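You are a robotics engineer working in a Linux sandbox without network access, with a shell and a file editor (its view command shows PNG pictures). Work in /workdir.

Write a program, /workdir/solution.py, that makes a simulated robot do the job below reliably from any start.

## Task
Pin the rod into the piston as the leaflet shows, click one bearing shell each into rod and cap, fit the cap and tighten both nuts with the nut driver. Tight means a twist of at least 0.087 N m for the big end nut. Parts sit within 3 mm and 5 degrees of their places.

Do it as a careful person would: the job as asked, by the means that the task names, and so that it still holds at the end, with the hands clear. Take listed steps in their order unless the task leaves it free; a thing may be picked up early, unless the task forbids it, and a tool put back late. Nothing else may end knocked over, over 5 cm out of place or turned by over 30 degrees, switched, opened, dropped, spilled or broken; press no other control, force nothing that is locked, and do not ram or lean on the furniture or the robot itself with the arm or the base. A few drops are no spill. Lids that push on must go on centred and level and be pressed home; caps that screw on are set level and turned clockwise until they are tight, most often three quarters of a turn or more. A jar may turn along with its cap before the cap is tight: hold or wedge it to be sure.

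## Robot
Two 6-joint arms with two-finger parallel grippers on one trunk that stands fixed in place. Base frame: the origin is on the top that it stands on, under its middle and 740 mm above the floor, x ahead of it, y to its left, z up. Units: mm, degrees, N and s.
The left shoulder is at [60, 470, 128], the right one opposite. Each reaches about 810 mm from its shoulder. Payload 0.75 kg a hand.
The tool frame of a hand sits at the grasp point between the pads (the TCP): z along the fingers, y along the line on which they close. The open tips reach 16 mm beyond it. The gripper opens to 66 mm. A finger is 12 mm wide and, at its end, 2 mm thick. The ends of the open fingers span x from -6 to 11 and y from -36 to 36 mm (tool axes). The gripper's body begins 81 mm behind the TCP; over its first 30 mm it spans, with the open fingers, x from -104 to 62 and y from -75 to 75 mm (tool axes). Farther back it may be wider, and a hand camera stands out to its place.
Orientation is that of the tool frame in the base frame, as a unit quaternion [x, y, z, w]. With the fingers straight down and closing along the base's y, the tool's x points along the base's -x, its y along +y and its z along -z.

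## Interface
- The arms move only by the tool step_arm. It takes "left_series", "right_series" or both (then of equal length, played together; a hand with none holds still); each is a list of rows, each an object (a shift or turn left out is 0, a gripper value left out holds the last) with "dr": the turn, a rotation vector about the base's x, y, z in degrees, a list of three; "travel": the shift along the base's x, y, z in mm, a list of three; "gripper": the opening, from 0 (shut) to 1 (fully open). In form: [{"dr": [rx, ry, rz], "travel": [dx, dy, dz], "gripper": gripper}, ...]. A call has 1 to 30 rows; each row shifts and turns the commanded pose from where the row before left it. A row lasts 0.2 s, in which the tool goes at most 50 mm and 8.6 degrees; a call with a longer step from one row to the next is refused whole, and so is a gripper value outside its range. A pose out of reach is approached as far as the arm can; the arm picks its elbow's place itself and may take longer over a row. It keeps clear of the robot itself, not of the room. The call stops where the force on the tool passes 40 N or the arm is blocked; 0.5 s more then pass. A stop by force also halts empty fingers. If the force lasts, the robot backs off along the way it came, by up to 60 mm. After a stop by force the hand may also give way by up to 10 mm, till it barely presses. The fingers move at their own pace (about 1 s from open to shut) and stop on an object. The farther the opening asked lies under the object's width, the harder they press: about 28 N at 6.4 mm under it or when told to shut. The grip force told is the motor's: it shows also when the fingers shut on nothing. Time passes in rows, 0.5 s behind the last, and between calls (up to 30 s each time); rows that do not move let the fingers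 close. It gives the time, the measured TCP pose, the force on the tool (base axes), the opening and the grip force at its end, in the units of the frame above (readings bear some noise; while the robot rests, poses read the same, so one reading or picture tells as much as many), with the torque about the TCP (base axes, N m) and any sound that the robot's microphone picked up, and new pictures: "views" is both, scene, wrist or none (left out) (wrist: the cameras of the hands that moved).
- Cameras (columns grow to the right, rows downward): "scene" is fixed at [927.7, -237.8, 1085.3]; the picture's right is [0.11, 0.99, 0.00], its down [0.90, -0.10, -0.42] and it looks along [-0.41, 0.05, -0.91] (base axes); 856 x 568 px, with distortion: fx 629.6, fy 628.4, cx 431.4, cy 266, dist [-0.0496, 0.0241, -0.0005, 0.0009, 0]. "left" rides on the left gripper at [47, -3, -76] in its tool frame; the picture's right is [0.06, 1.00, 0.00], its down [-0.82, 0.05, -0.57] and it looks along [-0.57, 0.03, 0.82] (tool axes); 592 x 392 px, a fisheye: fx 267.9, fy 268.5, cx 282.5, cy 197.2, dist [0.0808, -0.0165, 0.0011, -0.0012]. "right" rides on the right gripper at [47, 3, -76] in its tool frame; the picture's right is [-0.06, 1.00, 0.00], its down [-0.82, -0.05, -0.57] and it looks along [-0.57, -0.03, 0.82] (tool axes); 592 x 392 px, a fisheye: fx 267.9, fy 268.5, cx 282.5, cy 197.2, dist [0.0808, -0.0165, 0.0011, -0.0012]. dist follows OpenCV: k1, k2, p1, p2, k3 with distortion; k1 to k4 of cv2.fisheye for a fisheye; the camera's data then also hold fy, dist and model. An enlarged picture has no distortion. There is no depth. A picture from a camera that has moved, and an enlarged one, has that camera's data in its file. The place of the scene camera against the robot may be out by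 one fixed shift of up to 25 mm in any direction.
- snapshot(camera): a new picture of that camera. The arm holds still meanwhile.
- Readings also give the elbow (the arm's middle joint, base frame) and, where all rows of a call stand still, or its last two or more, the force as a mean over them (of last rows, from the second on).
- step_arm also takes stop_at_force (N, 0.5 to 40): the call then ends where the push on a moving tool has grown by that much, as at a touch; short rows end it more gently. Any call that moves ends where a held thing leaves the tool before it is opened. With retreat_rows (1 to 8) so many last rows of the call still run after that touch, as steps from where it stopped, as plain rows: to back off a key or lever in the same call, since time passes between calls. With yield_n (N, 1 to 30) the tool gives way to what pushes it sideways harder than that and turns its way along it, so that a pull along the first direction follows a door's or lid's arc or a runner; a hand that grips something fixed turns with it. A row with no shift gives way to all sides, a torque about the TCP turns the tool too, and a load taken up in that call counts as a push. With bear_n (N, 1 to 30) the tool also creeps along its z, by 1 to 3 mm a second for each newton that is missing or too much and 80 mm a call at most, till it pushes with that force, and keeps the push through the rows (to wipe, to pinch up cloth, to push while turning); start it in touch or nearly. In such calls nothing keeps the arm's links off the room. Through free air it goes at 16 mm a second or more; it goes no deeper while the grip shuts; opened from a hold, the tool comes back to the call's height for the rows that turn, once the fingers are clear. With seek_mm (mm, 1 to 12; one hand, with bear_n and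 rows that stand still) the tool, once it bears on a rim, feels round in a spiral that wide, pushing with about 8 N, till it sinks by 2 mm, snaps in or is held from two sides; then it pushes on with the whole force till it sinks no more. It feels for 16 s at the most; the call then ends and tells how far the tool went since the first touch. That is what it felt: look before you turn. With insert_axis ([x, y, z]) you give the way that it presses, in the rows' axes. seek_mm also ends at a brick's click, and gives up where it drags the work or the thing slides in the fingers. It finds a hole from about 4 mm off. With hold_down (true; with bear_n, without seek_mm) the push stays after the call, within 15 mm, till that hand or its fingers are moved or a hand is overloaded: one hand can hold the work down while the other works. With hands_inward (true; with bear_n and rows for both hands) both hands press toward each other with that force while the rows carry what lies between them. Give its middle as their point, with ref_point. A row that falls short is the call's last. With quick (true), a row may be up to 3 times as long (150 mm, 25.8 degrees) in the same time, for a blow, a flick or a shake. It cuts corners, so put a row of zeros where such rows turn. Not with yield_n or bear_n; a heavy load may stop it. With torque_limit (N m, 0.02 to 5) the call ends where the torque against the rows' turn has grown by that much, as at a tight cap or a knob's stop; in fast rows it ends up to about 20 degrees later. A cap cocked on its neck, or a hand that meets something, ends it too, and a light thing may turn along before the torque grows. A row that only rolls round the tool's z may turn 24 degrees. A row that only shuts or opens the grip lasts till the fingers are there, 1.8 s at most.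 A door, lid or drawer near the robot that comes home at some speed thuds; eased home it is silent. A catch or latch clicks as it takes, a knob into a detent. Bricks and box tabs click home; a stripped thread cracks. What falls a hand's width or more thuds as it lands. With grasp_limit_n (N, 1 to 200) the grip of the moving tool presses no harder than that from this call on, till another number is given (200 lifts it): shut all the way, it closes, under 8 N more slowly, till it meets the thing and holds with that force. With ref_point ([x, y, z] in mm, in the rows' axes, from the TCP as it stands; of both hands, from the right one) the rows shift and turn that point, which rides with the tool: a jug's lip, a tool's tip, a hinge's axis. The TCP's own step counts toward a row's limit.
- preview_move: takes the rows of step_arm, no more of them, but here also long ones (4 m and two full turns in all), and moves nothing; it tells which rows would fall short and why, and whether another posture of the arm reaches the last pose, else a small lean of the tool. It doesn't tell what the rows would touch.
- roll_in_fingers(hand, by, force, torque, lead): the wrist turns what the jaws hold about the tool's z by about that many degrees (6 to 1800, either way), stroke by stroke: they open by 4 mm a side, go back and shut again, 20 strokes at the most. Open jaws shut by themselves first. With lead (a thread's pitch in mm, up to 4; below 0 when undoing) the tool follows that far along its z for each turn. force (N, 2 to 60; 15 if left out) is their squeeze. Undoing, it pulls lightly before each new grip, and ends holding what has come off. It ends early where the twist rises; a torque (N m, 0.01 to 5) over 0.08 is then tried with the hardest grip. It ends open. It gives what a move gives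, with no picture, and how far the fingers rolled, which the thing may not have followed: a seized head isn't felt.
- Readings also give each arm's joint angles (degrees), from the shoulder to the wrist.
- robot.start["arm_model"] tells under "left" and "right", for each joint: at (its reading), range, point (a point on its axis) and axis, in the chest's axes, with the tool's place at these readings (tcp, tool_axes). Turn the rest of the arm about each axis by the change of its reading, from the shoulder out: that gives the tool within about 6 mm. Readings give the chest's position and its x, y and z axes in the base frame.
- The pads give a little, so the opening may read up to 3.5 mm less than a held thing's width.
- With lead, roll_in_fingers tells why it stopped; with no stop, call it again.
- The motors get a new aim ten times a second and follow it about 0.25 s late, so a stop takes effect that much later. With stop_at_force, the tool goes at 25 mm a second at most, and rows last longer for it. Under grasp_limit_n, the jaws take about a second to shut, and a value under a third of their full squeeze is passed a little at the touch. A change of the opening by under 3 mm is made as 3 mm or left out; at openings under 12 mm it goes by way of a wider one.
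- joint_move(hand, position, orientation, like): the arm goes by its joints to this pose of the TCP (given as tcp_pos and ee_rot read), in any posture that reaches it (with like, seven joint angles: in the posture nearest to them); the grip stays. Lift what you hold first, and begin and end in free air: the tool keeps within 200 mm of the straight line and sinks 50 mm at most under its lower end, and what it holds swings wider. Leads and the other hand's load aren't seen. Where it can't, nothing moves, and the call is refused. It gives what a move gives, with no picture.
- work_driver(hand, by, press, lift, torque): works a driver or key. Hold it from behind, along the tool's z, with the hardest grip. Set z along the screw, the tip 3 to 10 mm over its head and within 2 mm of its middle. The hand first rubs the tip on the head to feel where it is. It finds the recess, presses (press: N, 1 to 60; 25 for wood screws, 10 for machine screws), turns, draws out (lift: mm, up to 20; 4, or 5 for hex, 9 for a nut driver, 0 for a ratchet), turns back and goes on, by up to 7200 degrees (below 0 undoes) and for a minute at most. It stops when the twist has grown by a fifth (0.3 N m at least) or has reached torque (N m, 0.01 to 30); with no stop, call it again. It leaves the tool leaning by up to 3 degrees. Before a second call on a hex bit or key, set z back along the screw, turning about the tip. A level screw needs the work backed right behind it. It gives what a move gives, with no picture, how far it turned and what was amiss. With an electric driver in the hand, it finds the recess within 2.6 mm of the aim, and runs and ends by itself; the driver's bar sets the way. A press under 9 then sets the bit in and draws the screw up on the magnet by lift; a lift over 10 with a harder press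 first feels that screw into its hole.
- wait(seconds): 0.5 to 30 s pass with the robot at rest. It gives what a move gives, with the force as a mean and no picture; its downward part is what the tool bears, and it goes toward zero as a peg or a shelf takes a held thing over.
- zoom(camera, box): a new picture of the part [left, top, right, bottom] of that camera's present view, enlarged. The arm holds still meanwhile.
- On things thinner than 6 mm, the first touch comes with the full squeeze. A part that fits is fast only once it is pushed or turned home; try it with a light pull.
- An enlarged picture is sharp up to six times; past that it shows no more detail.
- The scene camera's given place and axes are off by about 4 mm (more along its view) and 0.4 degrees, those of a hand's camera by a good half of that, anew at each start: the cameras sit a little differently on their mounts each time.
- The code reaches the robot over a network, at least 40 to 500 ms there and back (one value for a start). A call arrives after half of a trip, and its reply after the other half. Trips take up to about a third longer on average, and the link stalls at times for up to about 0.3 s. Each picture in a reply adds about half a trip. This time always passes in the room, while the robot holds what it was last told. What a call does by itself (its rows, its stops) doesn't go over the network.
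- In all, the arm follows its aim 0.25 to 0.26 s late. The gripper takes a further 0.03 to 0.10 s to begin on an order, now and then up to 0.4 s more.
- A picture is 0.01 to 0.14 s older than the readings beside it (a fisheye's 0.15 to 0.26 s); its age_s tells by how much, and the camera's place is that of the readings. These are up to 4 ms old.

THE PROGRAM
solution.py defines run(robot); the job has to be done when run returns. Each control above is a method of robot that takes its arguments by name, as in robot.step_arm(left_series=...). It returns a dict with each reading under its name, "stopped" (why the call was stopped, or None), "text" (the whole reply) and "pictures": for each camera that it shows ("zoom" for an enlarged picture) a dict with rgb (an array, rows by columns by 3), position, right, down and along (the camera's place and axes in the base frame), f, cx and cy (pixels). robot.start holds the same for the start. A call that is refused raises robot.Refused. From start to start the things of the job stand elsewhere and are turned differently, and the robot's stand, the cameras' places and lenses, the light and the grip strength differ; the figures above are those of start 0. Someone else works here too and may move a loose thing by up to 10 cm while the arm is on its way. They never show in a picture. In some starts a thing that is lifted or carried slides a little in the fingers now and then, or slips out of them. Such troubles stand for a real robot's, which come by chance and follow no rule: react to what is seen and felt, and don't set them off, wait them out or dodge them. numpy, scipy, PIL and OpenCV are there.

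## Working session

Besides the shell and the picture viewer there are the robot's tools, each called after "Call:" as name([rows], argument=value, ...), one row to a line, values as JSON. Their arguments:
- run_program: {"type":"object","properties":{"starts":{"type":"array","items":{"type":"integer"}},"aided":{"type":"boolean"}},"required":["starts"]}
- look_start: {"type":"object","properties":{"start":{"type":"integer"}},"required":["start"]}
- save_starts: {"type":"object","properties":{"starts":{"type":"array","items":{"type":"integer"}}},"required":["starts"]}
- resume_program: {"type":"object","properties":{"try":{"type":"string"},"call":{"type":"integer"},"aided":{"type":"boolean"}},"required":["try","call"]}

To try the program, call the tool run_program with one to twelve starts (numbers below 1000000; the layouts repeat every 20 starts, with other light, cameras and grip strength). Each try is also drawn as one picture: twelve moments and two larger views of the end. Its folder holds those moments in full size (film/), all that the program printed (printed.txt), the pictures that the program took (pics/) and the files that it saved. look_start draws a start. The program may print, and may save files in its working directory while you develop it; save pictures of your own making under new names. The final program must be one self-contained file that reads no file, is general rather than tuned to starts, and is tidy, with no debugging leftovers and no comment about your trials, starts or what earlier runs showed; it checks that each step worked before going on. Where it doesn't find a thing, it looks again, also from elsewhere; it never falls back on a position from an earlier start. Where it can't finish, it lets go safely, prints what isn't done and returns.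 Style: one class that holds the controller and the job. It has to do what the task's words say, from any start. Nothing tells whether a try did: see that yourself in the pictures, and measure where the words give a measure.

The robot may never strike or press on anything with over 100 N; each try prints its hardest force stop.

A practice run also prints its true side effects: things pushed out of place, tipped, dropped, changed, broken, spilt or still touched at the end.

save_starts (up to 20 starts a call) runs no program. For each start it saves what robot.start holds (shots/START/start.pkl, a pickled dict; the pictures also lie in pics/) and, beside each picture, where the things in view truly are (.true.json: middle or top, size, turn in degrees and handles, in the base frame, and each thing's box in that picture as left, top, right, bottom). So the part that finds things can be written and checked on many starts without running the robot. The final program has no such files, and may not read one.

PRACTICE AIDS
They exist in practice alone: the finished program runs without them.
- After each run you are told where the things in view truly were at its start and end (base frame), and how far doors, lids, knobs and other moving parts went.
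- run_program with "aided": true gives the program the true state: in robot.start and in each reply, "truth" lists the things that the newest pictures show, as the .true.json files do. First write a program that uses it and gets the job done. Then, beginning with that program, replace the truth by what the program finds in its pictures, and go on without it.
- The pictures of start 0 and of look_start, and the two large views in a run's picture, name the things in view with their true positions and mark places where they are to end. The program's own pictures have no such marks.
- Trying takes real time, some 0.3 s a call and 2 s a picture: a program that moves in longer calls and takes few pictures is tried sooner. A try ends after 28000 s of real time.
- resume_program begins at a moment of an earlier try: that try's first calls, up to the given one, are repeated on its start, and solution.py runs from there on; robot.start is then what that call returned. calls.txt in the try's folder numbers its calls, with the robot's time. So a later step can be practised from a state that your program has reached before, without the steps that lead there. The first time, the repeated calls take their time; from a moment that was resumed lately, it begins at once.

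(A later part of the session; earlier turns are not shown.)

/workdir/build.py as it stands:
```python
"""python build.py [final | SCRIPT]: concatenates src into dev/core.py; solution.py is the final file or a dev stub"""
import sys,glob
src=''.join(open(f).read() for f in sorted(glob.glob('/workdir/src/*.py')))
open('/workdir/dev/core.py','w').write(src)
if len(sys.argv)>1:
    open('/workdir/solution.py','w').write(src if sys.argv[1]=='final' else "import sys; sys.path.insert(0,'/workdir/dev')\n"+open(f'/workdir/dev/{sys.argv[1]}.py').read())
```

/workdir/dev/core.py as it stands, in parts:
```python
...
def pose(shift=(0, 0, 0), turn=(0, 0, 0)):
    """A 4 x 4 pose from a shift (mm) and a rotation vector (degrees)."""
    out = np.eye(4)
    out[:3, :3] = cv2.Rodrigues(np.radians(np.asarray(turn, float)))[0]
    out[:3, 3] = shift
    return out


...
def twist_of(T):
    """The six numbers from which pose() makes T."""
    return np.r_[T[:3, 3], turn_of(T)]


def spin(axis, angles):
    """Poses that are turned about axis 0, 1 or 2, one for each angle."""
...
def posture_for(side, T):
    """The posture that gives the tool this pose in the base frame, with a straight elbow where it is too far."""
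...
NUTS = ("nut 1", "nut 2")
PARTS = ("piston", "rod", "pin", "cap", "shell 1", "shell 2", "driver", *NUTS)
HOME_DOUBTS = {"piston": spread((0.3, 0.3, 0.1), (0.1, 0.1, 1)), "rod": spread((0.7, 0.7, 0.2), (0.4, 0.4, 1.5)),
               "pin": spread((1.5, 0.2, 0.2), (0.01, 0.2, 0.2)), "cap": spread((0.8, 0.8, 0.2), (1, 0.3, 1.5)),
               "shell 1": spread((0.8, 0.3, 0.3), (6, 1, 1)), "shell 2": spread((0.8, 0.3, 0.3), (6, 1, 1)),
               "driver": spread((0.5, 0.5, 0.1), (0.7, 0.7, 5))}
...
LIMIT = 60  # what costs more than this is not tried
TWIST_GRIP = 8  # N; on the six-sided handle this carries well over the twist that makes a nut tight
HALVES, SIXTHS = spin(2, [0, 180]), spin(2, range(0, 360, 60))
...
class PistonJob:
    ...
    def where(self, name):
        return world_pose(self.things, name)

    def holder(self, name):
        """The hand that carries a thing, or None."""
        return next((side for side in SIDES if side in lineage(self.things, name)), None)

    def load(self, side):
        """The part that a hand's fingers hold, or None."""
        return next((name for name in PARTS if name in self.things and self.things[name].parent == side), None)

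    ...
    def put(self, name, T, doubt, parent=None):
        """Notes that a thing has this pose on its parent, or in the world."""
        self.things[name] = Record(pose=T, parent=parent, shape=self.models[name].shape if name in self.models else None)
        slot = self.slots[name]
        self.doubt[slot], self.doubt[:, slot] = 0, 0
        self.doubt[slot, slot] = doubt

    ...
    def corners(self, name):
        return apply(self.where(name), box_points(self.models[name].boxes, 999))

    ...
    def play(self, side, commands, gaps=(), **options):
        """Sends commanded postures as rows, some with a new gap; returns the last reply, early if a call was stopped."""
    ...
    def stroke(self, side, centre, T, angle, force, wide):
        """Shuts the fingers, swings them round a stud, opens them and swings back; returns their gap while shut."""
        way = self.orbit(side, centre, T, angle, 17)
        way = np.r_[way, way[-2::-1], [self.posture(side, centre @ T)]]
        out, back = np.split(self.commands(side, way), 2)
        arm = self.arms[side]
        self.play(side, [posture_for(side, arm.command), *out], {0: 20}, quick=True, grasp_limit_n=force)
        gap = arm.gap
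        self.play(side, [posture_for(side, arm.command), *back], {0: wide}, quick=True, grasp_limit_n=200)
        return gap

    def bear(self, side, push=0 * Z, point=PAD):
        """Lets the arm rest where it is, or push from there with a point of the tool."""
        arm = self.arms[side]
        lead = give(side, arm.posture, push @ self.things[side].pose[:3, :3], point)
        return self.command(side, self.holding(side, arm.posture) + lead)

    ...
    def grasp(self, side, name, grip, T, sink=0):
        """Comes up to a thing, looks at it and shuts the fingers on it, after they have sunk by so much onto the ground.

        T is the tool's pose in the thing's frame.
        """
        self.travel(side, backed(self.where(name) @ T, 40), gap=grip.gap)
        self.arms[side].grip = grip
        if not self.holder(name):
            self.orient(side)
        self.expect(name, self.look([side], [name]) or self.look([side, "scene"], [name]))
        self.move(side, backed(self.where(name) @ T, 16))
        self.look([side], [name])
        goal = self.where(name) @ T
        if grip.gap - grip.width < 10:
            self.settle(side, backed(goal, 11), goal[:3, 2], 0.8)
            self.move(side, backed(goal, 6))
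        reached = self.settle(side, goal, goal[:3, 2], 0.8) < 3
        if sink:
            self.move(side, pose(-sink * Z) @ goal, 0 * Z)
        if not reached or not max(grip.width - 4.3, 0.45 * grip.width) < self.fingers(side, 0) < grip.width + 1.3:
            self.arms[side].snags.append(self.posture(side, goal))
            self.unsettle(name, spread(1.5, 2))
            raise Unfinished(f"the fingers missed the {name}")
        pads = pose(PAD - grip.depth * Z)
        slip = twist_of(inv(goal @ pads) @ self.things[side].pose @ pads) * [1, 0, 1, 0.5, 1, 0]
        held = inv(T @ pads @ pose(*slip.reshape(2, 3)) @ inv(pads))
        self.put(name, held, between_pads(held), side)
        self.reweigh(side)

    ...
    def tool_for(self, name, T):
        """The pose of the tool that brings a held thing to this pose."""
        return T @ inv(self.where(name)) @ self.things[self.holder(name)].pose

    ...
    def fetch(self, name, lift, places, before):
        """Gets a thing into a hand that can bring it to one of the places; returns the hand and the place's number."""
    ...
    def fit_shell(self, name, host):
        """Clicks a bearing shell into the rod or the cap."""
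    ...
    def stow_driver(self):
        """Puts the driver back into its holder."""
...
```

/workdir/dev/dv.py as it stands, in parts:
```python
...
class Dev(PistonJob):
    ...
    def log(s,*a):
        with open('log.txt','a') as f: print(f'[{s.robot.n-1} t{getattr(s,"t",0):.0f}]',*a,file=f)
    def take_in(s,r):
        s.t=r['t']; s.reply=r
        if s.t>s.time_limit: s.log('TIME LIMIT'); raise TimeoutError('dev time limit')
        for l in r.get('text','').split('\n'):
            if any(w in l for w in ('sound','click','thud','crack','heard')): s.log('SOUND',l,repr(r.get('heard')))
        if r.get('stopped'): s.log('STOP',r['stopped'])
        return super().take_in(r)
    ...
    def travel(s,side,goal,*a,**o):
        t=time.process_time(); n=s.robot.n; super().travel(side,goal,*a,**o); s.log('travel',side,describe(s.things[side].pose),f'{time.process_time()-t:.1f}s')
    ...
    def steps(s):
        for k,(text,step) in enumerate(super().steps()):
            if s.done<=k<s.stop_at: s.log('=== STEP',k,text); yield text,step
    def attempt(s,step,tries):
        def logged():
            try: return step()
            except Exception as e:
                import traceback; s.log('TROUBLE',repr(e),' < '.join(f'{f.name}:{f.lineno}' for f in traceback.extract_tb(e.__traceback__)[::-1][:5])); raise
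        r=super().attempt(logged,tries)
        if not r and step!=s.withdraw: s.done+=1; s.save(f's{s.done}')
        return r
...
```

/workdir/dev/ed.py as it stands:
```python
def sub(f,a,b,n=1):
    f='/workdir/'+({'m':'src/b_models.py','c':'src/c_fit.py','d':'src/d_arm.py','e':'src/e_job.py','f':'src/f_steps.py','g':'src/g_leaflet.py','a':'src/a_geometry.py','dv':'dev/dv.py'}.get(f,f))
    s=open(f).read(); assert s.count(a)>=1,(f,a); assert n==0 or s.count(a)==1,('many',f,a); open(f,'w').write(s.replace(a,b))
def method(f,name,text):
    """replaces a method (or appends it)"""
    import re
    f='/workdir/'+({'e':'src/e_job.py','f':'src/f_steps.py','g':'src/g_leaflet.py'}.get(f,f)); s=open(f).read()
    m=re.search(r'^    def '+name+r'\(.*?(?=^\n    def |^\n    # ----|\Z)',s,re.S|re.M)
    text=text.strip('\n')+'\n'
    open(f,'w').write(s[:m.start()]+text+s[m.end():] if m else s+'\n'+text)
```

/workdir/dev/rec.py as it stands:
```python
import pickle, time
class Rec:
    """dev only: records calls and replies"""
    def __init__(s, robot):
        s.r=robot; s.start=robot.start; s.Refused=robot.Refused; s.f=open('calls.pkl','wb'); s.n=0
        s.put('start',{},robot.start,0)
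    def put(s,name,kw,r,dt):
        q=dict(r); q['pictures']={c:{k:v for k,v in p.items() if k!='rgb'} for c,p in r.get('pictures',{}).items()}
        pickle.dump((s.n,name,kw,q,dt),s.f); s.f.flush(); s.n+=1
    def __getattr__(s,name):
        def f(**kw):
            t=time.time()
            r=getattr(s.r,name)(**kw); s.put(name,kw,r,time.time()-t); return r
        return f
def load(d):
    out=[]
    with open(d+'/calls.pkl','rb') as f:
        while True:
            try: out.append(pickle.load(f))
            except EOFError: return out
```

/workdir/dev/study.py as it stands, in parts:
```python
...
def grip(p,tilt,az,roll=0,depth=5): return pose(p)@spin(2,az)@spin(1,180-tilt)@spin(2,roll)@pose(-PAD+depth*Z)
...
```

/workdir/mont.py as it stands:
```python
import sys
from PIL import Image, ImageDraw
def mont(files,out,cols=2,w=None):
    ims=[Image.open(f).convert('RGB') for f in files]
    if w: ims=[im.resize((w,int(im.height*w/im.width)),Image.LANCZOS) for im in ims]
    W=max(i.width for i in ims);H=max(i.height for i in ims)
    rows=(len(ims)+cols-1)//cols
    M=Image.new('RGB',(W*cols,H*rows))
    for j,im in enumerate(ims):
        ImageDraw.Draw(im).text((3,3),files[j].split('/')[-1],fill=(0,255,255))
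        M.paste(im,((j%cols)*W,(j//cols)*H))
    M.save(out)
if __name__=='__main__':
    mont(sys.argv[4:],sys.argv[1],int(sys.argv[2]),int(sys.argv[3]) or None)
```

```bash
cd /workdir; python mont.py pics/m.png 4 400 runs/002_start2/pics/00[1-9]_zoom.png runs/002_start2/pics/010_zoom.png; df -h /workdir | tail -1; du -sh runs
```

```text
/dev/vda        252G  5.6G   76G   7% /
4.1G	runs
```

View /workdir/pics/m.png

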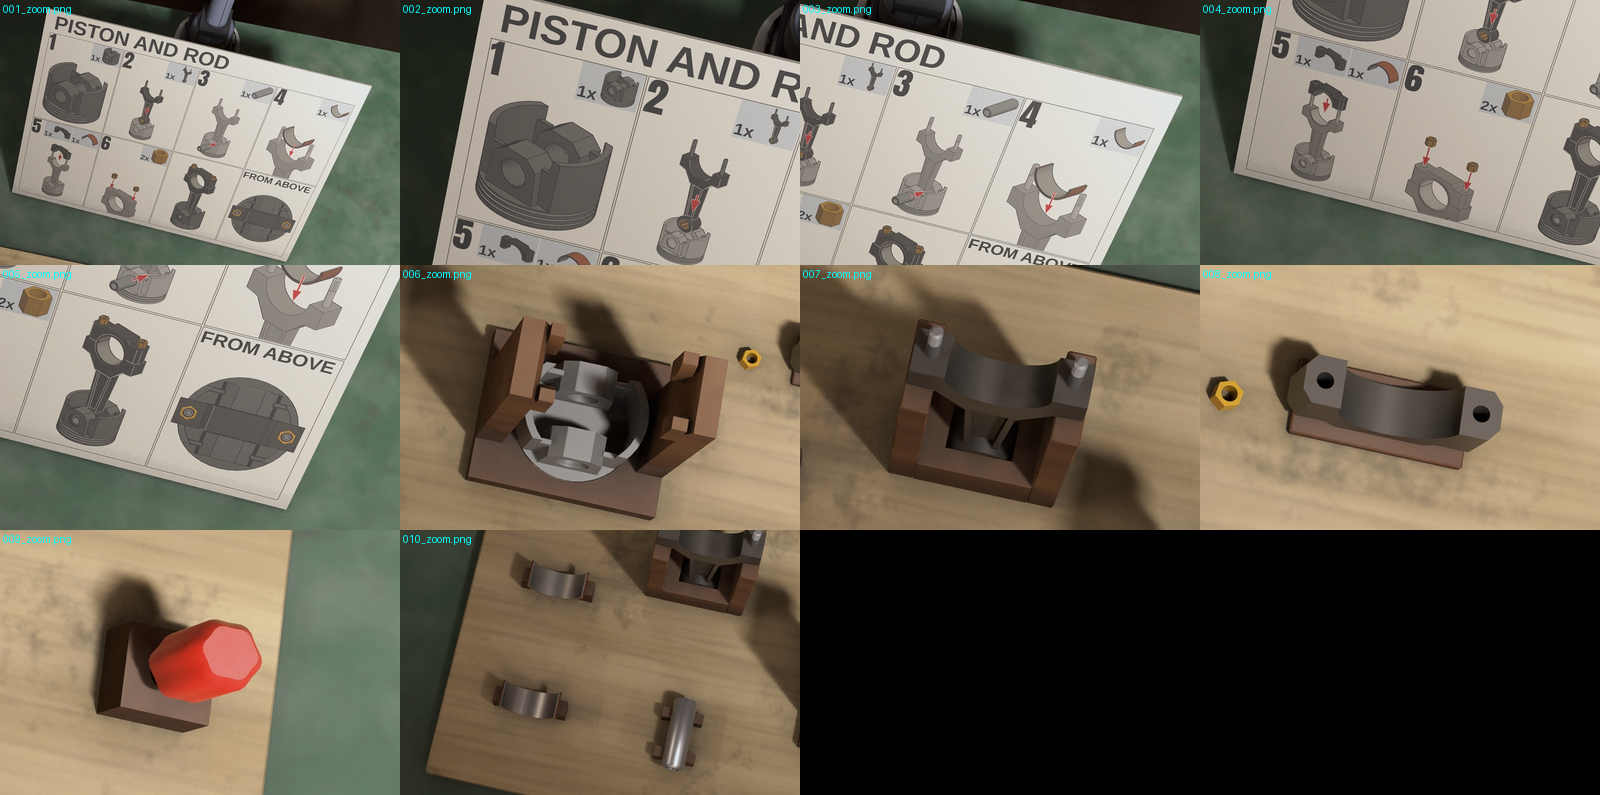

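```bash
cd /workdir/dev; python - <<'E'
from ed import *
sub('e','''        self.play(side, [posture_for(side, arm.command), *out], {0: 20}, quick=True, grasp_limit_n=force)
        gap = arm.gap
''','''        stopped = self.play(side, [posture_for(side, arm.command), *out], {0: 20}, quick=True, grasp_limit_n=force)["stopped"]
        gap = arm.gap
        if stopped:
            self.bear(side)
''')
sub('e','TWIST_GRIP = 8 ','TWIST_GRIP = 10 ')
sub('f','< grip.width + 1.3:','< grip.width + 2:')
E
cat > x_drop.py <<'E'
from dv import *
class Drop(Dev):
    time_limit=1700
    def drop(s,side):
        name=s.load(side); s.drops.pop(name); s.log('DROP',name,twist_of(s.where(name)))
        g=(s.arms[side].gap+5)/66
        s.robot.step_arm(**{side+'_series':[{'gripper':min(g,1)},{},{}]})
        s.take_in(s.robot.step_arm(**{side+'_series':[{'gripper':0}]}))
        s.log('NOT DROPPED',s.arms[side].gap)
    def follow(s,side,corners,step,**o):
        if s.drops.get(s.load(side))=='way':
            super().follow(side,corners[:int(len(corners)*s.dice.uniform(0.1,1))+1],step,**o); s.drop(side)
        return super().follow(side,corners,step,**o)
    def lift(s,name,way):
        super().lift(name,way)
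        if s.drops.get(name)=='lift': s.drop(s.holder(name))
def run(robot):
    k=int(os.getcwd().split('start')[-1]); J=Drop(Rec(robot)); J.dice=np.random.default_rng(k)
    J.drops={n:J.dice.choice(['way','lift']) for n in PARTS}; J.log(J.drops)
    def only_fetch(name,lift,places,before):
        def step():
            if name in NUTS and not J.holder(name): J.lost.add(name)
            side,k=J.fetch(name,lift,places,before)
            J.travel(side,J.tool_for(name,pose(before[0])@pose(10*Z)@places[k]))
            J.log('ARRIVED',name)
        return step
    def driver():
        if 'driver' in J.drops: only_fetch('driver',[38*Z],pose((0,31,200))@SIXTHS,[15*Z])()
        J.stow_driver()
    J.attempt(J.prepare,2)
    if k%2: steps=[('piston',J.turn_piston),('rod',J.set_rod),('pin',J.insert_pin)]
    else: steps=[('shell',lambda:J.fit_shell('shell 1','cap')),('nut',only_fetch('nut 1',[20*Z],pose((0,31,197))@spin(2,range(0,60,10)),[15*Z])),('driver',driver),
        ('cap',only_fetch('cap',[38*Z],pose(171*Z)@spin(0,180)@HALVES,[35*Z]))]
    for text,step in steps:
        J.log('=== STEP',text); r=J.attempt(step,4); J.log('RESULT',text,r); print('RESULT',text,r)
        J.attempt(J.withdraw,1)
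        if r and text=='piston': J.put('piston',spin(2,180),HOME_DOUBTS['piston']); J.lost.discard('piston'); J.set_rod=None
        if r and k%2:
            rest=[('rod',only_fetch('rod',[42*Z],pose(166*Z)@HALVES,[42*Z])),('pin',only_fetch('pin',[25*Z],pose((-15,0,46))@spin(2,180)@spin(0,range(0,360,5)),[-46*X]))]
            for t2,s2 in rest[['piston','rod','pin'].index(text):]:
                J.log('=== STEP',t2); r=J.attempt(s2,4); J.log('RESULT',t2,r); print('RESULT',t2,r); J.attempt(J.withdraw,1)
            break
E
cd ..; python build.py x_drop
```

```text
(no output)
```

Call:
run_program(starts=[2,3,4,9,10,13,6,17])

```text
start 2: the program ran to its end; ended at 400 s after 314 calls; force stops 0; side effects: none; picture: runs/063_start2/film.png
truly, at the start (base frame, mm): forged piston rod middle [485.0, -130.0, 100.0], turned 90.0 degrees; wrist pin middle [615.0, -120.0, 35.0], turned 90.0 degrees; big end cap middle [485.0, 190.0, 34.0], turned 90.0 degrees; bearing shell middle [615.0, -240.0, 35.0], turned 90.0 degrees; bearing shell middle [515.0, -240.0, 35.0], turned 90.0 degrees; big end nut middle [568.0, 195.0, 20.0], turned 159.0 degrees; big end nut middle [492.0, 128.0, 20.0], turned 19.0 degrees; mailer leaflet middle [233.0, -860.0, 173.0], turned 90.0 degrees; cylinder head leaflet middle [27.0, -860.0, 173.0], turned 90.0 degrees
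truly, at the end (base frame, mm): forged piston rod middle [485.0, -130.0, 100.0], turned 90.0 degrees; wrist pin middle [615.0, -120.0, 35.0], turned 90.0 degrees; big end cap middle [549.0, 136.0, 30.0], turned 59.0 degrees; bearing shell middle [549.0, 136.0, 32.0], turned 60.0 degrees; bearing shell middle [515.0, -240.0, 35.0], turned 90.0 degrees; big end nut middle [568.0, 195.0, 20.0], turned 159.0 degrees; big end nut middle [438.0, -26.0, 20.0], turned -53.0 degrees; stubby nut driver middle [574.0, 310.0, 64.0], turned 90.0 degrees; piston leaflet middle [207.0, -28.0, 133.0], turned 87.0 degrees
Trouble: the shell 1 slipped out of the fingers.
RESULT shell None
Trouble: the nut 1 slipped out of the fingers.
RESULT nut None
Trouble: the driver slipped out of the fingers.
RESULT driver None
Trouble: the cap slipped out of the fingers.
Trouble: no hand can bring the cap to its place.
Trouble: no hand can bring the cap to its place.
Trouble: no hand can bring the cap to its place.
RESULT cap no hand can bring the cap to its place

start 3: the program ran to its end; ended at 494 s after 281 calls; force stops 0; side effects: none; picture: runs/063_start3/film.png
truly, at the start (base frame, mm): forged piston rod middle [485.0, -130.0, 100.0], turned 90.0 degrees; wrist pin middle [615.0, -120.0, 35.0], turned 90.0 degrees; big end cap middle [485.0, 190.0, 34.0], turned 90.0 degrees; bearing shell middle [615.0, -240.0, 35.0], turned 90.0 degrees; bearing shell middle [515.0, -240.0, 35.0], turned 90.0 degrees; big end nut middle [391.0, 171.0, 20.0], turned 81.0 degrees; big end nut middle [421.0, 230.0, 20.0], turned -148.0 degrees; mailer leaflet middle [234.0, -860.0, 173.0], turned 90.0 degrees; piston leaflet middle [223.0, -9.0, 133.0], turned 77.0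 degrees; cylinder head leaflet middle [28.0, -860.0, 173.0], turned 90.0 degrees; stubby nut driver middle [575.0, 310.0, 64.0], turned 90.0 degrees; slipper piston middle [555.0, 30.0, 41.0], turned 90.0 degrees; piston parts board middle [535.0, 30.0, 81.0], turned 90.0 degrees
truly, at the end (base frame, mm): forged piston rod middle [610.0, 155.0, 46.0], turned 119.0 degrees; wrist pin middle [559.0, 173.0, 24.0], turned 104.0 degrees; big end cap middle [485.0, 190.0, 34.0], turned 90.0 degrees; bearing shell middle [615.0, -240.0, 35.0], turned 90.0 degrees; bearing shell middle [515.0, -240.0, 35.0], turned 90.0 degrees; big end nut middle [391.0, 171.0, 20.0], turned 81.0 degrees; big end nut middle [421.0, 230.0, 20.0], turned -148.0 degrees; stubby nut driver middle [575.0, 310.0, 64.0], turned 90.0 degrees; piston leaflet middle [211.0, -7.0, 133.0], turned 80.0 degrees
Trouble: the piston slipped out of the fingers.
Trouble: no hand can bring the piston to its place.
Trouble: no hand can bring the piston to its place.
Trouble: no hand can bring the piston to its place.
RESULT piston no hand can bring the piston to its place
Trouble: the rod slipped out of the fingers.
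RESULT rod None
Trouble: the pin slipped out of the fingers.
RESULT pin None

start 4: the program ran to its end; ended at 670 s after 457 calls; force stops 0; side effects: pr cap is still touched; pr cap does not stay where it was left; picture: runs/063_start4/film.png
truly, at the start (base frame, mm): forged piston rod middle [485.0, -130.0, 100.0], turned 90.0 degrees; wrist pin middle [615.0, -120.0, 35.0], turned 90.0 degrees; big end cap middle [485.0, 190.0, 34.0], turned 90.0 degrees; bearing shell middle [615.0, -240.0, 35.0], turned 90.0 degrees; bearing shell middle [515.0, -240.0, 35.0], turned 90.0 degrees; big end nut middle [423.0, 219.0, 20.0], turned -119.0 degrees; big end nut middle [568.0, 191.0, 20.0], turned -89.0 degrees; mailer leaflet middle [233.0, -860.0, 173.0], turned 90.0 degrees; piston leaflet middle [206.0, 124.0, 133.0], turned 101.0 degrees; stubby nut driver middle [575.0, 310.0, 64.0], turned 90.0 degrees; piston parts board middle [535.0, 30.0, 81.0], turned 90.0 degrees; slipper piston middle [555.0, 30.0, 41.0], turned 90.0 degrees
truly, at the end (base frame, mm): forged piston rod middle [485.0, -130.0, 100.0], turned 90.0 degrees; wrist pin middle [615.0, -120.0, 35.0], turned 90.0 degrees; big end cap middle [554.0, 32.0, 234.0], turned -90.0 degrees; bearing shell middle [554.0, 32.0, 231.0], turned -90.0 degrees; big end nut middle [486.0, 311.0, 20.0], turned -81.0 degrees; big end nut middle [568.0, 191.0, 20.0], turned -89.0 degrees; slipper piston middle [555.0, 30.0, 41.0], turned 90.0 degrees; piston parts board middle [535.0, 30.0, 81.0], turned 90.0 degrees; stubby nut driver middle [575.0, 310.0, 64.0], turned 90.0 degrees; piston leaflet middle [206.0, 124.0, 133.0], turned 101.0 degrees
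Trouble: the shell 1 slipped out of the fingers.
RESULT shell None
Trouble: the nut 1 slipped out of the fingers.
RESULT nut None
RESULT driver None
Trouble: the cap slipped out of the fingers.
RESULT cap None
Trouble: there is no free way for the right arm.

start 9: the program ran to its end; ended at 471 s after 362 calls; force stops 0; side effects: none; picture: runs/063_start9/film.png
truly, at the start (base frame, mm): forged piston rod middle [485.0, -180.0, 100.0], turned 90.0 degrees; wrist pin middle [615.0, -170.0, 35.0], turned 90.0 degrees; big end cap middle [485.0, 140.0, 34.0], turned 90.0 degrees; bearing shell middle [615.0, -290.0, 35.0], turned 90.0 degrees; bearing shell middle [515.0, -290.0, 35.0], turned 90.0 degrees; big end nut middle [439.0, -3.0, 20.0], turned -80.0 degrees; big end nut middle [434.0, 139.0, 20.0], turned -79.0 degrees; mailer leaflet middle [234.0, -910.0, 173.0], turned 90.0 degrees; piston leaflet middle [212.0, -110.0, 133.0], turned 91.0 degrees; piston parts board middle [535.0, -20.0, 81.0], turned 90.0 degrees; slipper piston middle [555.0, -20.0, 41.0], turned 90.0 degrees; stubby nut driver middle [575.0, 260.0, 64.0], turned 90.0 degrees; cylinder head leaflet middle [28.0, -910.0, 173.0], turned 90.0 degrees
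truly, at the end (base frame, mm): forged piston rod middle [556.0, -19.0, 113.0], turned 90.0 degrees; wrist pin middle [538.0, -19.0, 46.0], turned -69.0 degrees; big end cap middle [485.0, 140.0, 34.0], turned 90.0 degrees; bearing shell middle [615.0, -291.0, 35.0], turned 90.0 degrees; bearing shell middle [515.0, -291.0, 35.0], turned 90.0 degrees; big end nut middle [439.0, -3.0, 20.0], turned -80.0 degrees; big end nut middle [434.0, 139.0, 20.0], turned -79.0 degrees; piston leaflet middle [212.0, -110.0, 133.0], turned 91.0 degrees; stubby nut driver middle [575.0, 260.0, 64.0], turned 90.0 degrees
Trouble: the piston slipped out of the fingers.
RESULT piston None
Trouble: the rod slipped out of the fingers.
RESULT rod None
Trouble: the pin slipped out of the fingers.
RESULT pin None

start 10: the program ran to its end; ended at 750 s after 495 calls; force stops 0; side effects: none; picture: runs/063_start10/film.png
truly, at the start (base frame, mm): forged piston rod middle [485.0, -230.0, 100.0], turned 90.0 degrees; wrist pin middle [615.0, -220.0, 35.0], turned 90.0 degrees; big end cap middle [485.0, 90.0, 34.0], turned 90.0 degrees; bearing shell middle [615.0, -340.0, 35.0], turned 90.0 degrees; bearing shell middle [515.0, -340.0, 35.0], turned 90.0 degrees; big end nut middle [443.0, -163.0, 20.0], turned -26.0 degrees; big end nut middle [401.0, -96.0, 20.0], turned -37.0 degrees; piston leaflet middle [247.0, -87.0, 133.0], turned 91.0 degrees; piston parts board middle [535.0, -70.0, 81.0], turned 90.0 degrees; slipper piston middle [555.0, -70.0, 41.0], turned 90.0 degrees; stubby nut driver middle [575.0, 210.0, 64.0], turned 90.0 degrees
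truly, at the end (base frame, mm): forged piston rod middle [486.0, -244.0, 100.0], turned 88.0 degrees; wrist pin middle [616.0, -240.0, 35.0], turned 88.0 degrees; big end cap middle [546.0, 48.0, 25.0], turned 45.0 degrees; bearing shell middle [548.0, 46.0, 25.0], turned 45.0 degrees; bearing shell middle [511.0, -356.0, 35.0], turned 88.0 degrees; big end nut middle [446.0, -176.0, 20.0], turned -28.0 degrees; big end nut middle [457.0, -7.0, 20.0], turned 55.0 degrees; piston leaflet middle [247.0, -87.0, 133.0], turned 91.0 degrees; stubby nut driver middle [594.0, 191.0, 64.0], turned 63.0 degrees
Trouble: the shell 1 slipped out of the fingers.
RESULT shell None
Trouble: the nut 1 slipped out of the fingers.
RESULT nut None
Trouble: the driver slipped out of the fingers.
Trouble: no hand can bring the driver to its place.
Trouble: no hand can bring the driver to its place.
Trouble: no hand can bring the driver to its place.
RESULT driver no hand can bring the driver to its place
Trouble: the cap slipped out of the fingers.
Trouble: no hand can bring the cap to its place.
Trouble: no hand can bring the cap to its place.
Trouble: no hand can bring the cap to its place.
RESULT cap no hand can bring the cap to its place

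start 13: the program ran to its end; ended at 606 s after 388 calls; force stops 0; side effects: none; picture: runs/063_start13/film.png
truly, at the start (base frame, mm): forged piston rod middle [485.0, -130.0, 100.0], turned 90.0 degrees; wrist pin middle [615.0, -120.0, 35.0], turned 90.0 degrees; big end cap middle [485.0, 190.0, 34.0], turned 90.0 degrees; bearing shell middle [615.0, -240.0, 35.0], turned 90.0 degrees; bearing shell middle [515.0, -240.0, 35.0], turned 90.0 degrees; big end nut middle [393.0, 117.0, 20.0], turned -2.0 degrees; big end nut middle [454.0, 106.0, 20.0], turned -135.0 degrees; piston leaflet middle [217.0, 35.0, 133.0], turned 89.0 degrees; piston parts board middle [535.0, 30.0, 81.0], turned 90.0 degrees; slipper piston middle [555.0, 30.0, 41.0], turned 90.0 degrees; stubby nut driver middle [575.0, 310.0, 64.0], turned 90.0 degrees
truly, at the end (base frame, mm): forged piston rod middle [501.0, 367.0, 36.0], turned 100.0 degrees; wrist pin middle [481.0, 320.0, 24.0], turned 15.0 degrees; big end cap middle [485.0, 190.0, 34.0], turned 90.0 degrees; bearing shell middle [615.0, -240.0, 35.0], turned 90.0 degrees; bearing shell middle [515.0, -240.0, 35.0], turned 90.0 degrees; big end nut middle [393.0, 117.0, 20.0], turned -2.0 degrees; big end nut middle [454.0, 106.0, 20.0], turned -135.0 degrees; stubby nut driver middle [575.0, 310.0, 64.0], turned 90.0 degrees; slipper piston middle [517.0, 21.0, 55.0], turned 46.0 degrees; piston parts board middle [535.0, 30.0, 81.0], turned 90.0 degrees; piston leaflet middle [217.0, 35.0, 133.0], turned 89.0 degrees
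Trouble: the piston slipped out of the fingers.
Trouble: the piston is not to be found.
Trouble: there is no free way for the left arm.
Trouble: there is no free way for the left arm.
RESULT piston there is no free way for the left arm
Trouble: the rod slipped out of the fingers.
RESULT rod None
Trouble: the pin slipped out of the fingers.
RESULT pin None
Trouble: the pin slipped out of the fingers.

start 6: the program ran to its end; ended at 939 s after 540 calls; force stops 0; side effects: pr cap is still touched; picture: runs/063_start6/film.png
truly, at the start (base frame, mm): forged piston rod middle [485.0, -130.0, 100.0], turned 90.0 degrees; wrist pin middle [615.0, -120.0, 35.0], turned 90.0 degrees; big end cap middle [485.0, 190.0, 34.0], turned 90.0 degrees; bearing shell middle [615.0, -240.0, 35.0], turned 90.0 degrees; bearing shell middle [515.0, -240.0, 35.0], turned 90.0 degrees; big end nut middle [523.0, 273.0, 20.0], turned 137.0 degrees; big end nut middle [420.0, -43.0, 20.0], turned 40.0 degrees; piston leaflet middle [231.0, -62.0, 133.0], turned 95.0 degrees; piston parts board middle [535.0, 30.0, 81.0], turned 90.0 degrees; slipper piston middle [555.0, 30.0, 41.0], turned 90.0 degrees; stubby nut driver middle [575.0, 310.0, 64.0], turned 90.0 degrees
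truly, at the end (base frame, mm): forged piston rod middle [505.0, -129.0, 100.0], turned 92.0 degrees; wrist pin middle [632.0, -115.0, 35.0], turned 92.0 degrees; big end cap middle [566.0, 34.0, 231.0], turned 92.0 degrees; bearing shell middle [566.0, 34.0, 228.0], turned 92.0 degrees; bearing shell middle [537.0, -239.0, 35.0], turned 92.0 degrees; big end nut middle [582.0, 133.0, 20.0], turned 145.0 degrees; big end nut middle [435.0, -44.0, 20.0], turned 42.0 degrees; slipper piston middle [567.0, 33.0, 41.0], turned 92.0 degrees; piston parts board middle [547.0, 32.0, 81.0], turned 92.0 degrees; stubby nut driver middle [516.0, 304.0, 40.0], turned 107.0 degrees; piston leaflet middle [164.0, -58.0, 133.0], turned 90.0 degrees
Trouble: the shell 1 slipped out of the fingers.
RESULT shell None
Trouble: the nut 1 slipped out of the fingers.
RESULT nut None
Trouble: the driver slipped out of the fingers.
Trouble: the driver is not where it should be.
Trouble: the driver is not where it should be.
Trouble: the driver is not to be found.
RESULT driver the driver is not to be found
Trouble: the fingers missed the cap.
RESULT cap None
Trouble: there is no free way for the left arm.

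start 17: the program ran to its end; ended at 1299 s after 630 calls; force stops 0; side effects: none; picture: runs/063_start17/film.png
truly, at the start (base frame, mm): forged piston rod middle [485.0, -130.0, 100.0], turned 90.0 degrees; wrist pin middle [615.0, -120.0, 35.0], turned 90.0 degrees; big end cap middle [485.0, 190.0, 34.0], turned 90.0 degrees; bearing shell middle [615.0, -240.0, 35.0], turned 90.0 degrees; bearing shell middle [515.0, -240.0, 35.0], turned 90.0 degrees; big end nut middle [424.0, -21.0, 20.0], turned 90.0 degrees; big end nut middle [504.0, 275.0, 20.0], turned 11.0 degrees; mailer leaflet middle [234.0, -860.0, 173.0], turned 90.0 degrees; piston leaflet middle [227.0, 94.0, 133.0], turned 100.0 degrees; piston parts board middle [535.0, 30.0, 81.0], turned 90.0 degrees; slipper piston middle [555.0, 30.0, 41.0], turned 90.0 degrees; stubby nut driver middle [575.0, 310.0, 64.0], turned 90.0 degrees
truly, at the end (base frame, mm): forged piston rod middle [439.0, -95.0, 62.0], turned 140.0 degrees; wrist pin middle [550.0, 200.0, 24.0], turned -54.0 degrees; big end cap middle [485.0, 190.0, 34.0], turned 90.0 degrees; bearing shell middle [615.0, -240.0, 35.0], turned 90.0 degrees; bearing shell middle [514.0, -240.0, 35.0], turned 91.0 degrees; big end nut middle [424.0, -21.0, 20.0], turned 90.0 degrees; big end nut middle [504.0, 275.0, 20.0], turned 11.0 degrees; piston leaflet middle [227.0, 94.0, 133.0], turned 100.0 degrees; stubby nut driver middle [575.0, 310.0, 64.0], turned 90.0 degrees
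Trouble: the piston slipped out of the fingers.
Trouble: no hand can bring the piston to its place.
Trouble: no hand can bring the piston to its place.
Trouble: no hand can bring the piston to its place.
RESULT piston no hand can bring the piston to its place
Trouble: the rod is not where it should be.
Trouble: the rod is not to be found.
Trouble: the rod is not to be found.
Trouble: the rod is not to be found.
RESULT rod the rod is not to be found
Trouble: the pin slipped out of the fingers.
RESULT pin None
```

```bash
cd /workdir
for s in 2 3 13 17 10 6 4; do echo "--- $s"; grep -E "=== STEP|TROUBLE|DROP|STOP|located|inspect|RESULT|NONE" runs/063_start$s/log.txt | cut -c1-140 | sed 's/check:.*//; s/miss_thing.*//' | uniq -f2 | head -40; done
```

```text
--- 2
[30 t46] === STEP shell
[57 t81] DROP shell 1 [-136.93  -60.33  278.39    3.8    -5.07    7.69]
[59 t84] TROUBLE Unfinished('the shell 1 slipped out of the fingers') 
[73 t102] inspect shell 1 [-136.  -59.  265.]
[77 t114] located shell 1 [-124.32  -76.19   38.51   -0.02    0.02   72.34]
[126 t167] RESULT shell None
[127 t173] === STEP nut
[127 t173] inspect nut 1 [-64.  99.  20.]
[131 t180] located nut 1 [-63.26  98.05  15.06   0.    -0.01  18.94]
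[150 t200] DROP nut 1 [-88.87  73.12  66.17  -2.19   0.23   5.99]
[152 t203] TROUBLE Unfinished('the nut 1 slipped out of the fingers') 
[166 t220] located nut 1 [-88.34  73.71  15.17  -0.17   0.08   6.19]
[187 t248] RESULT nut None
[196 t263] === STEP driver
[213 t281] DROP driver [ 19.04 242.15  67.8    0.12   3.72  -6.58]
[215 t284] TROUBLE Unfinished('the driver slipped out of the fingers') 
[229 t300] located driver [ 19.67 239.77  15.01   0.04  -0.02  -8.21]
[265 t337] RESULT driver None
[266 t342] === STEP cap
[283 t364] DROP cap [  4.37  97.23 236.42  24.62 -59.84 -49.32]
[285 t366] TROUBLE Unfinished('the cap slipped out of the fingers') 
[299 t381] inspect cap [ 20.  95. 230.]
[303 t389] located cap [ -6.08 105.69  43.98   0.    -0.   -30.95]
[303 t389] choose cap NONE 0.0 0.1s
[303 t389] TROUBLE Unfinished('no hand can bring the cap to its place') 
[309 t396] choose cap NONE 0.0 0.1s
[309 t396] TROUBLE Unfinished('no hand can bring the cap to its place') 
[314 t400] choose cap NONE 0.0 0.1s
[314 t400] TROUBLE Unfinished('no hand can bring the cap to its place') 
[314 t400] RESULT cap no hand can bring the cap to its place
--- 3
[30 t54] === STEP piston
[54 t88] DROP piston [-55.02  -0.42  56.93   0.82  -0.22  -3.85]
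[56 t92] TROUBLE Unfinished('the piston slipped out of the fingers') 
[70 t112] inspect piston [-54.  -2. 100.]
[74 t124] located piston [-57.     0.39   9.94   0.36 -15.69  -2.99]
[74 t124] choose piston NONE 0.0 0.0s
[74 t124] TROUBLE Unfinished('no hand can bring the piston to its place') 
[80 t133] choose piston NONE 0.0 0.0s
[80 t133] TROUBLE Unfinished('no hand can bring the piston to its place') 
[85 t138] choose piston NONE 0.0 0.0s
[85 t138] TROUBLE Unfinished('no hand can bring the piston to its place') 
[85 t138] RESULT piston no hand can bring the piston to its place
[85 t138] === STEP rod
[105 t177] DROP rod [-116.97 -148.13  335.92    5.65  -31.61   33.91]
[107 t181] TROUBLE Unfinished('the rod slipped out of the fingers') 
[121 t200] inspect rod [-103. -142.  308.]
[128 t221] inspect rod [-114   -6   20]
[132 t227] located rod [-168.71   37.9    25.01  -98.05   44.89   98.07]
[160 t272] RESULT rod None
[172 t297] === STEP pin
[201 t338] DROP pin [  6.99 -98.77 271.8   14.6  -21.67  13.45]
[203 t342] TROUBLE Unfinished('the pin slipped out of the fingers') 
[217 t361] inspect pin [  7. -98. 274.]
[222 t370] located pin [  42.27 -113.09   24.     -0.     -0.01   -5.86]
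[268 t470] RESULT pin None
--- 13
[30 t46] === STEP piston
[56 t75] DROP piston [-54.75  -1.3   56.29   0.84  -0.48  -4.19]
[58 t78] TROUBLE Unfinished('the piston slipped out of the fingers') 
[72 t95] inspect piston [-55.  -3.  98.]
[79 t111] inspect piston [-99 -24  20]
[84 t117] inspect piston [-40 -85   0]
[89 t125] inspect piston [120 -85   0]
[95 t140] inspect piston [-200  -85    0]
[101 t154] inspect piston [-40  85   0]
[106 t162] inspect piston [120  85   0]
[111 t174] inspect piston [-200   85    0]
[116 t183] inspect piston [ -40 -255    0]
[122 t198] inspect piston [ 120 -255    0]
[127 t206] inspect piston [-200 -255    0]
[132 t216] inspect piston [-40 255   0]
[138 t228] inspect piston [120 255   0]
[143 t237] inspect piston [-200  255    0]
[148 t245] inspect piston [ -40 -425    0]
[154 t257] inspect piston [ 120 -425    0]
[159 t265] inspect piston [-200 -425    0]
[164 t273] inspect piston [-40 425   0]
[170 t287] inspect piston [120 425   0]
[175 t293] inspect piston [-200  425    0]
[180 t301] TROUBLE Unfinished('the piston is not to be found') 
[191 t317] inspect piston [-55.  -3.  98.]
[195 t327] located piston [-59.24  -1.47   9.49   0.49 -14.99  -4.25]
[195 t327] TROUBLE Unfinished('there is no free way for the left arm') travel:1645 < travel:60 < grasp:1733 < fetch:1970 < turn_piston:2112
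[201 t334] RESULT piston there is no free way for the left arm
[201 t334] === STEP rod
[223 t359] DROP rod [ -70.02 -160.78  185.32   -0.22    0.07    0.27]
[225 t365] TROUBLE Unfinished('the rod slipped out of the fingers') 
[239 t381] located rod [ -70.12 -159.63  151.91    0.08    0.1    -0.31]
[282 t459] RESULT rod None
[296 t489] === STEP pin
[314 t510] DROP pin [  60.46 -149.71   61.06    0.02   -0.04   -0.04]
[316 t513] TROUBLE Unfinished('the pin slipped out of the fingers') 
[330 t530] located pin [  60.94 -149.84   34.37    0.32    0.2     0.1 ]
[378 t600] RESULT pin None
[379 t606] STOP stopped in row 20 (left hand): the held thing left the tool; the commanded pose is now the measured one
[379 t606] TROUBLE Unfinished('the pin slipped out of the fingers') 
--- 17
[30 t50] === STEP piston
[56 t82] DROP piston [-55.35  -0.2   56.82   0.97  -0.39  -4.23]
[58 t86] TROUBLE Unfinished('the piston slipped out of the fingers') 
[72 t104] inspect piston [-55.  -3.  98.]
[76 t115] located piston [-56.26   0.25   9.85   0.62 -15.62  -3.85]
[76 t115] choose piston NONE 0.0 0.0s
[76 t115] TROUBLE Unfinished('no hand can bring the piston to its place') 
[82 t123] choose piston NONE 0.0 0.0s
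[82 t123] TROUBLE Unfinished('no hand can bring the piston to its place') 
[87 t127] choose piston NONE 0.0 0.0s
[87 t127] TROUBLE Unfinished('no hand can bring the piston to its place') 
[87 t127] RESULT piston no hand can bring the piston to its place
[87 t127] === STEP rod
[110 t154] DROP rod [ -69.58 -159.67  195.33   -0.07   -0.08    0.24]
[112 t158] NOT DROPPED 17.0
[126 t179] TROUBLE Unfinished('the rod is not where it should be') 
[142 t209] inspect rod [-104. -102.  121.]
[149 t225] inspect rod [-90 -30  20]
[154 t231] inspect rod [-114 -201   20]
[160 t247] inspect rod [-126 -267   20]
[165 t256] inspect rod [-40 -85   0]
[171 t273] inspect rod [120 -85   0]
[177 t289] inspect rod [-200  -85    0]
[183 t306] inspect rod [-40  85   0]
[188 t317] inspect rod [120  85   0]
[193 t331] inspect rod [-200   85    0]
[198 t344] inspect rod [ -40 -255    0]
[204 t361] inspect rod [ 120 -255    0]
[209 t373] inspect rod [-200 -255    0]
[214 t386] inspect rod [-40 255   0]
[220 t403] inspect rod [120 255   0]
[225 t414] inspect rod [-200  255    0]
[230 t426] inspect rod [ -40 -425    0]
[236 t442] inspect rod [ 120 -425    0]
[241 t451] inspect rod [-200 -425    0]
[246 t461] inspect rod [-40 425   0]
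[252 t476] inspect rod [120 425   0]
[257 t485] inspect rod [-200  425    0]
[262 t495] TROUBLE Unfinished('the rod is not to be found') 
[268 t506] inspect rod [-104. -102.  121.]
--- 10
[30 t46] === STEP shell
[55 t76] DROP shell 1 [  60.01 -270.28   74.79    6.63   -0.37    0.32]
[57 t80] TROUBLE Unfinished('the shell 1 slipped out of the fingers') 
[71 t98] located shell 1 [  61.36 -269.97   47.32    5.39    2.34   -4.  ]
[140 t195] RESULT shell None
[141 t203] === STEP nut
[141 t203] inspect nut 1 [-156.  -26.   20.]
[145 t209] located nut 1 [-153.89  -26.49   15.1    -0.06   -0.03  -36.8 ]
[165 t240] DROP nut 1 [ -92.17  -55.43  183.11   22.84   -2.47 -100.33]
[167 t243] TROUBLE Unfinished('the nut 1 slipped out of the fingers') 
[181 t258] inspect nut 1 [-93. -56. 188.]
[188 t274] inspect nut 1 [-64. 111.  15.]
[192 t280] located nut 1 [-63.42 110.84  15.04  -0.03  -0.06 -99.99]
[218 t319] inspect nut 1 [-103.  271.   20.]
[222 t326] located nut 1 [-101.9   272.54   15.04    0.01   -0.01  -71.8 ]
[297 t421] RESULT nut None
[306 t439] === STEP driver
[326 t461] DROP driver [ 20.52 280.04  53.15   1.37  -0.41  12.  ]
[328 t464] NOT DROPPED 26.8
[329 t467] STOP stopped in row 9 (left hand): the held thing left the tool; the commanded pose is now the measured one
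[329 t467] TROUBLE Unfinished('the driver slipped out of the fingers') 
[343 t486] inspect driver [ 22. 161. 151.]
[350 t504] inspect driver [-39  69  20]
[355 t510] inspect driver [ -3 -66  20]
[360 t518] inspect driver [ 42 270  20]
[365 t526] inspect driver [-24 285  20]
[370 t534] inspect driver [-40 -85   0]
[376 t548] inspect driver [120 -85   0]
[381 t559] inspect driver [-200  -85    0]
[387 t573] inspect driver [-40  85   0]
[394 t590] inspect driver [120  85   0]
[399 t600] inspect driver [-200   85    0]
[404 t611] inspect driver [ -40 -255    0]
[410 t623] inspect driver [ 120 -255    0]
[415 t631] inspect driver [-200 -255    0]
[420 t642] inspect driver [-40 255   0]
[426 t655] inspect driver [120 255   0]
[431 t662] inspect driver [-200  255    0]
[436 t672] located driver [-325.87  208.78   13.2    76.13   60.39   59.2 ]
[436 t672] choose driver NONE 0.0 0.2s
--- 6
[30 t50] === STEP shell
[58 t87] DROP shell 1 [  60.68 -270.78   73.61    1.1     0.08   -0.38]
[60 t91] TROUBLE Unfinished('the shell 1 slipped out of the fingers') 
[74 t113] located shell 1 [  63.13 -269.93   46.67   -3.52    0.73   -1.29]
[150 t223] RESULT shell None
[151 t230] === STEP nut
[151 t230] inspect nut 1 [-33. 244.  20.]
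[155 t237] located nut 1 [-32.12 243.17  15.05   0.05  -0.01  17.29]
[177 t268] DROP nut 1 [-44.58 238.91  39.89  -0.18   0.07  18.6 ]
[179 t271] TROUBLE Unfinished('the nut 1 slipped out of the fingers') 
[193 t291] located nut 1 [-45.56 239.89  14.77  -0.04   0.04  18.82]
[211 t320] RESULT nut None
[220 t337] === STEP driver
[236 t357] DROP driver [ 20.81 280.42  53.31   0.83  -1.77   1.95]
[238 t362] TROUBLE Unfinished('the driver slipped out of the fingers') 
[252 t381] inspect driver [ 19. 280.  98.]
[257 t393] located driver [ -1.81 300.03  28.8   80.97 -46.58 -46.57]
[269 t408] TROUBLE Unfinished('the driver is not where it should be') 
[278 t423] inspect driver [-40. 278.  29.]
[282 t431] located driver [  9.26 290.32  35.75  80.45 -55.58 -51.84]
[295 t450] TROUBLE Unfinished('the driver is not where it should be') 
[304 t465] inspect driver [-32. 274.  33.]
[311 t482] inspect driver [-63 264  20]
[316 t488] inspect driver [  48 -258   20]
[322 t503] inspect driver [-40 -85   0]
[328 t517] inspect driver [120 -85   0]
[334 t532] inspect driver [-200  -85    0]
[340 t546] inspect driver [-40  85   0]
[345 t555] inspect driver [120  85   0]
[350 t563] inspect driver [-200   85    0]
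[355 t572] inspect driver [ -40 -255    0]
[361 t585] inspect driver [ 120 -255    0]
[366 t594] inspect driver [-200 -255    0]
[372 t611] inspect driver [-40 255   0]
[380 t634] inspect driver [120 255   0]
[386 t650] inspect driver [-200  255    0]
[391 t661] inspect driver [ -40 -425    0]
[397 t675] inspect driver [ 120 -425    0]
[402 t683] inspect driver [-200 -425    0]
[407 t693] inspect driver [-40 425   0]
--- 4
[30 t49] === STEP shell
[56 t82] DROP shell 1 [  60.95 -270.81   74.19   -1.71   -0.01    0.08]
[58 t86] TROUBLE Unfinished('the shell 1 slipped out of the fingers') 
[72 t105] located shell 1 [  61.44 -269.79   46.79   -2.46   -0.26   -1.05]
[146 t210] RESULT shell None
[147 t218] === STEP nut
[147 t218] inspect nut 1 [-134.  189.   20.]
[151 t224] located nut 1 [-132.58  189.15   15.05    0.      0.01    1.64]
[170 t251] DROP nut 1 [-61.51 106.26 136.87   8.53  -1.16  15.49]
[172 t254] TROUBLE Unfinished('the nut 1 slipped out of the fingers') 
[186 t270] inspect nut 1 [-61. 105. 142.]
[193 t287] inspect nut 1 [-24. 116.  15.]
[197 t295] located nut 1 [-26.44 112.05  20.04 -41.53  82.87  41.52]
[227 t336] inspect nut 1 [-38. 250.  20.]
[232 t346] located nut 1 [ -30.33  252.99   20.03 -106.31   35.1   106.33]
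[256 t382] inspect nut 1 [-74. 228.  20.]
[261 t392] located nut 1 [-71.48 224.03  20.02 -85.72  56.94  85.73]
[311 t458] RESULT nut None
[320 t476] === STEP driver
[336 t496] DROP driver [ 20.76 278.87  53.59   0.5   -0.94  -0.18]
[338 t499] NOT DROPPED 30.8
[385 t548] RESULT driver None
[386 t554] === STEP cap
[404 t576] DROP cap [-68.31 160.14  87.2   -0.33  -0.34  -0.32]
[406 t579] TROUBLE Unfinished('the cap slipped out of the fingers') 
[420 t599] located cap [-68.24 160.01  48.4    0.     0.09  -0.26]
[457 t669] RESULT cap None
[457 t669] TROUBLE Unfinished('there is no free way for the right arm') travel:1645 < travel:60 < put_down:1846 < lay_aside:1860 < withdraw:
```

```bash
cd /workdir; for s in 3 17 2 10 6; do ls runs/063_start$s/*_re.jpg | head -30 | tr '\n' ' ' | sed 's#runs/063_start[0-9]*/##g'; echo; done; python mont.py pics/m.png 2 800 runs/063_start3/look_0074*_re.jpg runs/063_start17/look_0142*.jpg runs/063_start2/look_0303*_re.jpg runs/063_start6/look_0257*_re.jpg 2>&1 | tail -1
```

```text
look_0070_left_re.jpg look_0070_scene_re.jpg look_0074_left_re.jpg look_0121_right_re.jpg look_0121_scene_re.jpg look_0125_right_re.jpg look_0126_scene_re.jpg look_0132_left_re.jpg look_0166_left_re.jpg look_0217_right_re.jpg look_0217_scene_re.jpg look_0221_right_re.jpg look_0222_scene_re.jpg 
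look_0072_left_re.jpg look_0072_scene_re.jpg look_0076_left_re.jpg look_0120_right_re.jpg look_0126_right_re.jpg look_0136_right_re.jpg look_0146_right_re.jpg look_0147_scene_re.jpg look_0153_left_re.jpg look_0154_scene_re.jpg look_0159_right_re.jpg look_0160_scene_re.jpg look_0164_right_re.jpg look_0165_scene_re.jpg look_0170_left_re.jpg look_0171_scene_re.jpg look_0176_right_re.jpg look_0177_scene_re.jpg look_0182_left_re.jpg look_0183_scene_re.jpg look_0187_left_re.jpg look_0188_scene_re.jpg look_0192_left_re.jpg look_0193_scene_re.jpg look_0197_left_re.jpg look_0198_scene_re.jpg look_0203_right_re.jpg look_0204_scene_re.jpg look_0208_right_re.jpg look_0209_scene_re.jpg 
look_0073_left_re.jpg look_0073_scene_re.jpg look_0077_left_re.jpg look_0131_left_re.jpg look_0166_left_re.jpg look_0166_scene_re.jpg look_0229_left_re.jpg look_0229_scene_re.jpg look_0299_left_re.jpg look_0299_scene_re.jpg look_0303_left_re.jpg 
look_0071_right_re.jpg look_0071_scene_re.jpg look_0145_left_re.jpg look_0181_left_re.jpg look_0181_scene_re.jpg look_0185_left_re.jpg look_0186_scene_re.jpg look_0192_left_re.jpg look_0222_left_re.jpg look_0343_left_re.jpg look_0343_scene_re.jpg look_0347_left_re.jpg look_0348_scene_re.jpg look_0354_left_re.jpg look_0355_scene_re.jpg look_0359_left_re.jpg look_0360_scene_re.jpg look_0364_left_re.jpg look_0365_scene_re.jpg look_0369_left_re.jpg look_0370_scene_re.jpg look_0375_right_re.jpg look_0376_scene_re.jpg look_0380_right_re.jpg look_0381_scene_re.jpg look_0386_right_re.jpg look_0387_scene_re.jpg look_0393_left_re.jpg look_0394_scene_re.jpg look_0398_left_re.jpg 
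look_0074_right_re.jpg look_0074_scene_re.jpg look_0155_left_re.jpg look_0193_left_re.jpg look_0193_scene_re.jpg look_0252_left_re.jpg look_0252_scene_re.jpg look_0256_left_re.jpg look_0257_scene_re.jpg look_0282_left_re.jpg look_0308_left_re.jpg look_0309_scene_re.jpg look_0315_left_re.jpg look_0316_scene_re.jpg look_0321_right_re.jpg look_0322_scene_re.jpg look_0327_left_re.jpg look_0328_scene_re.jpg look_0333_right_re.jpg look_0334_scene_re.jpg look_0339_left_re.jpg look_0340_scene_re.jpg look_0344_left_re.jpg look_0345_scene_re.jpg look_0349_left_re.jpg look_0350_scene_re.jpg look_0354_left_re.jpg look_0355_scene_re.jpg look_0360_right_re.jpg look_0361_scene_re.jpg 
FileNotFoundError: [Errno 2] No such file or directory: 'runs/063_start17/look_0142*.jpg'
```

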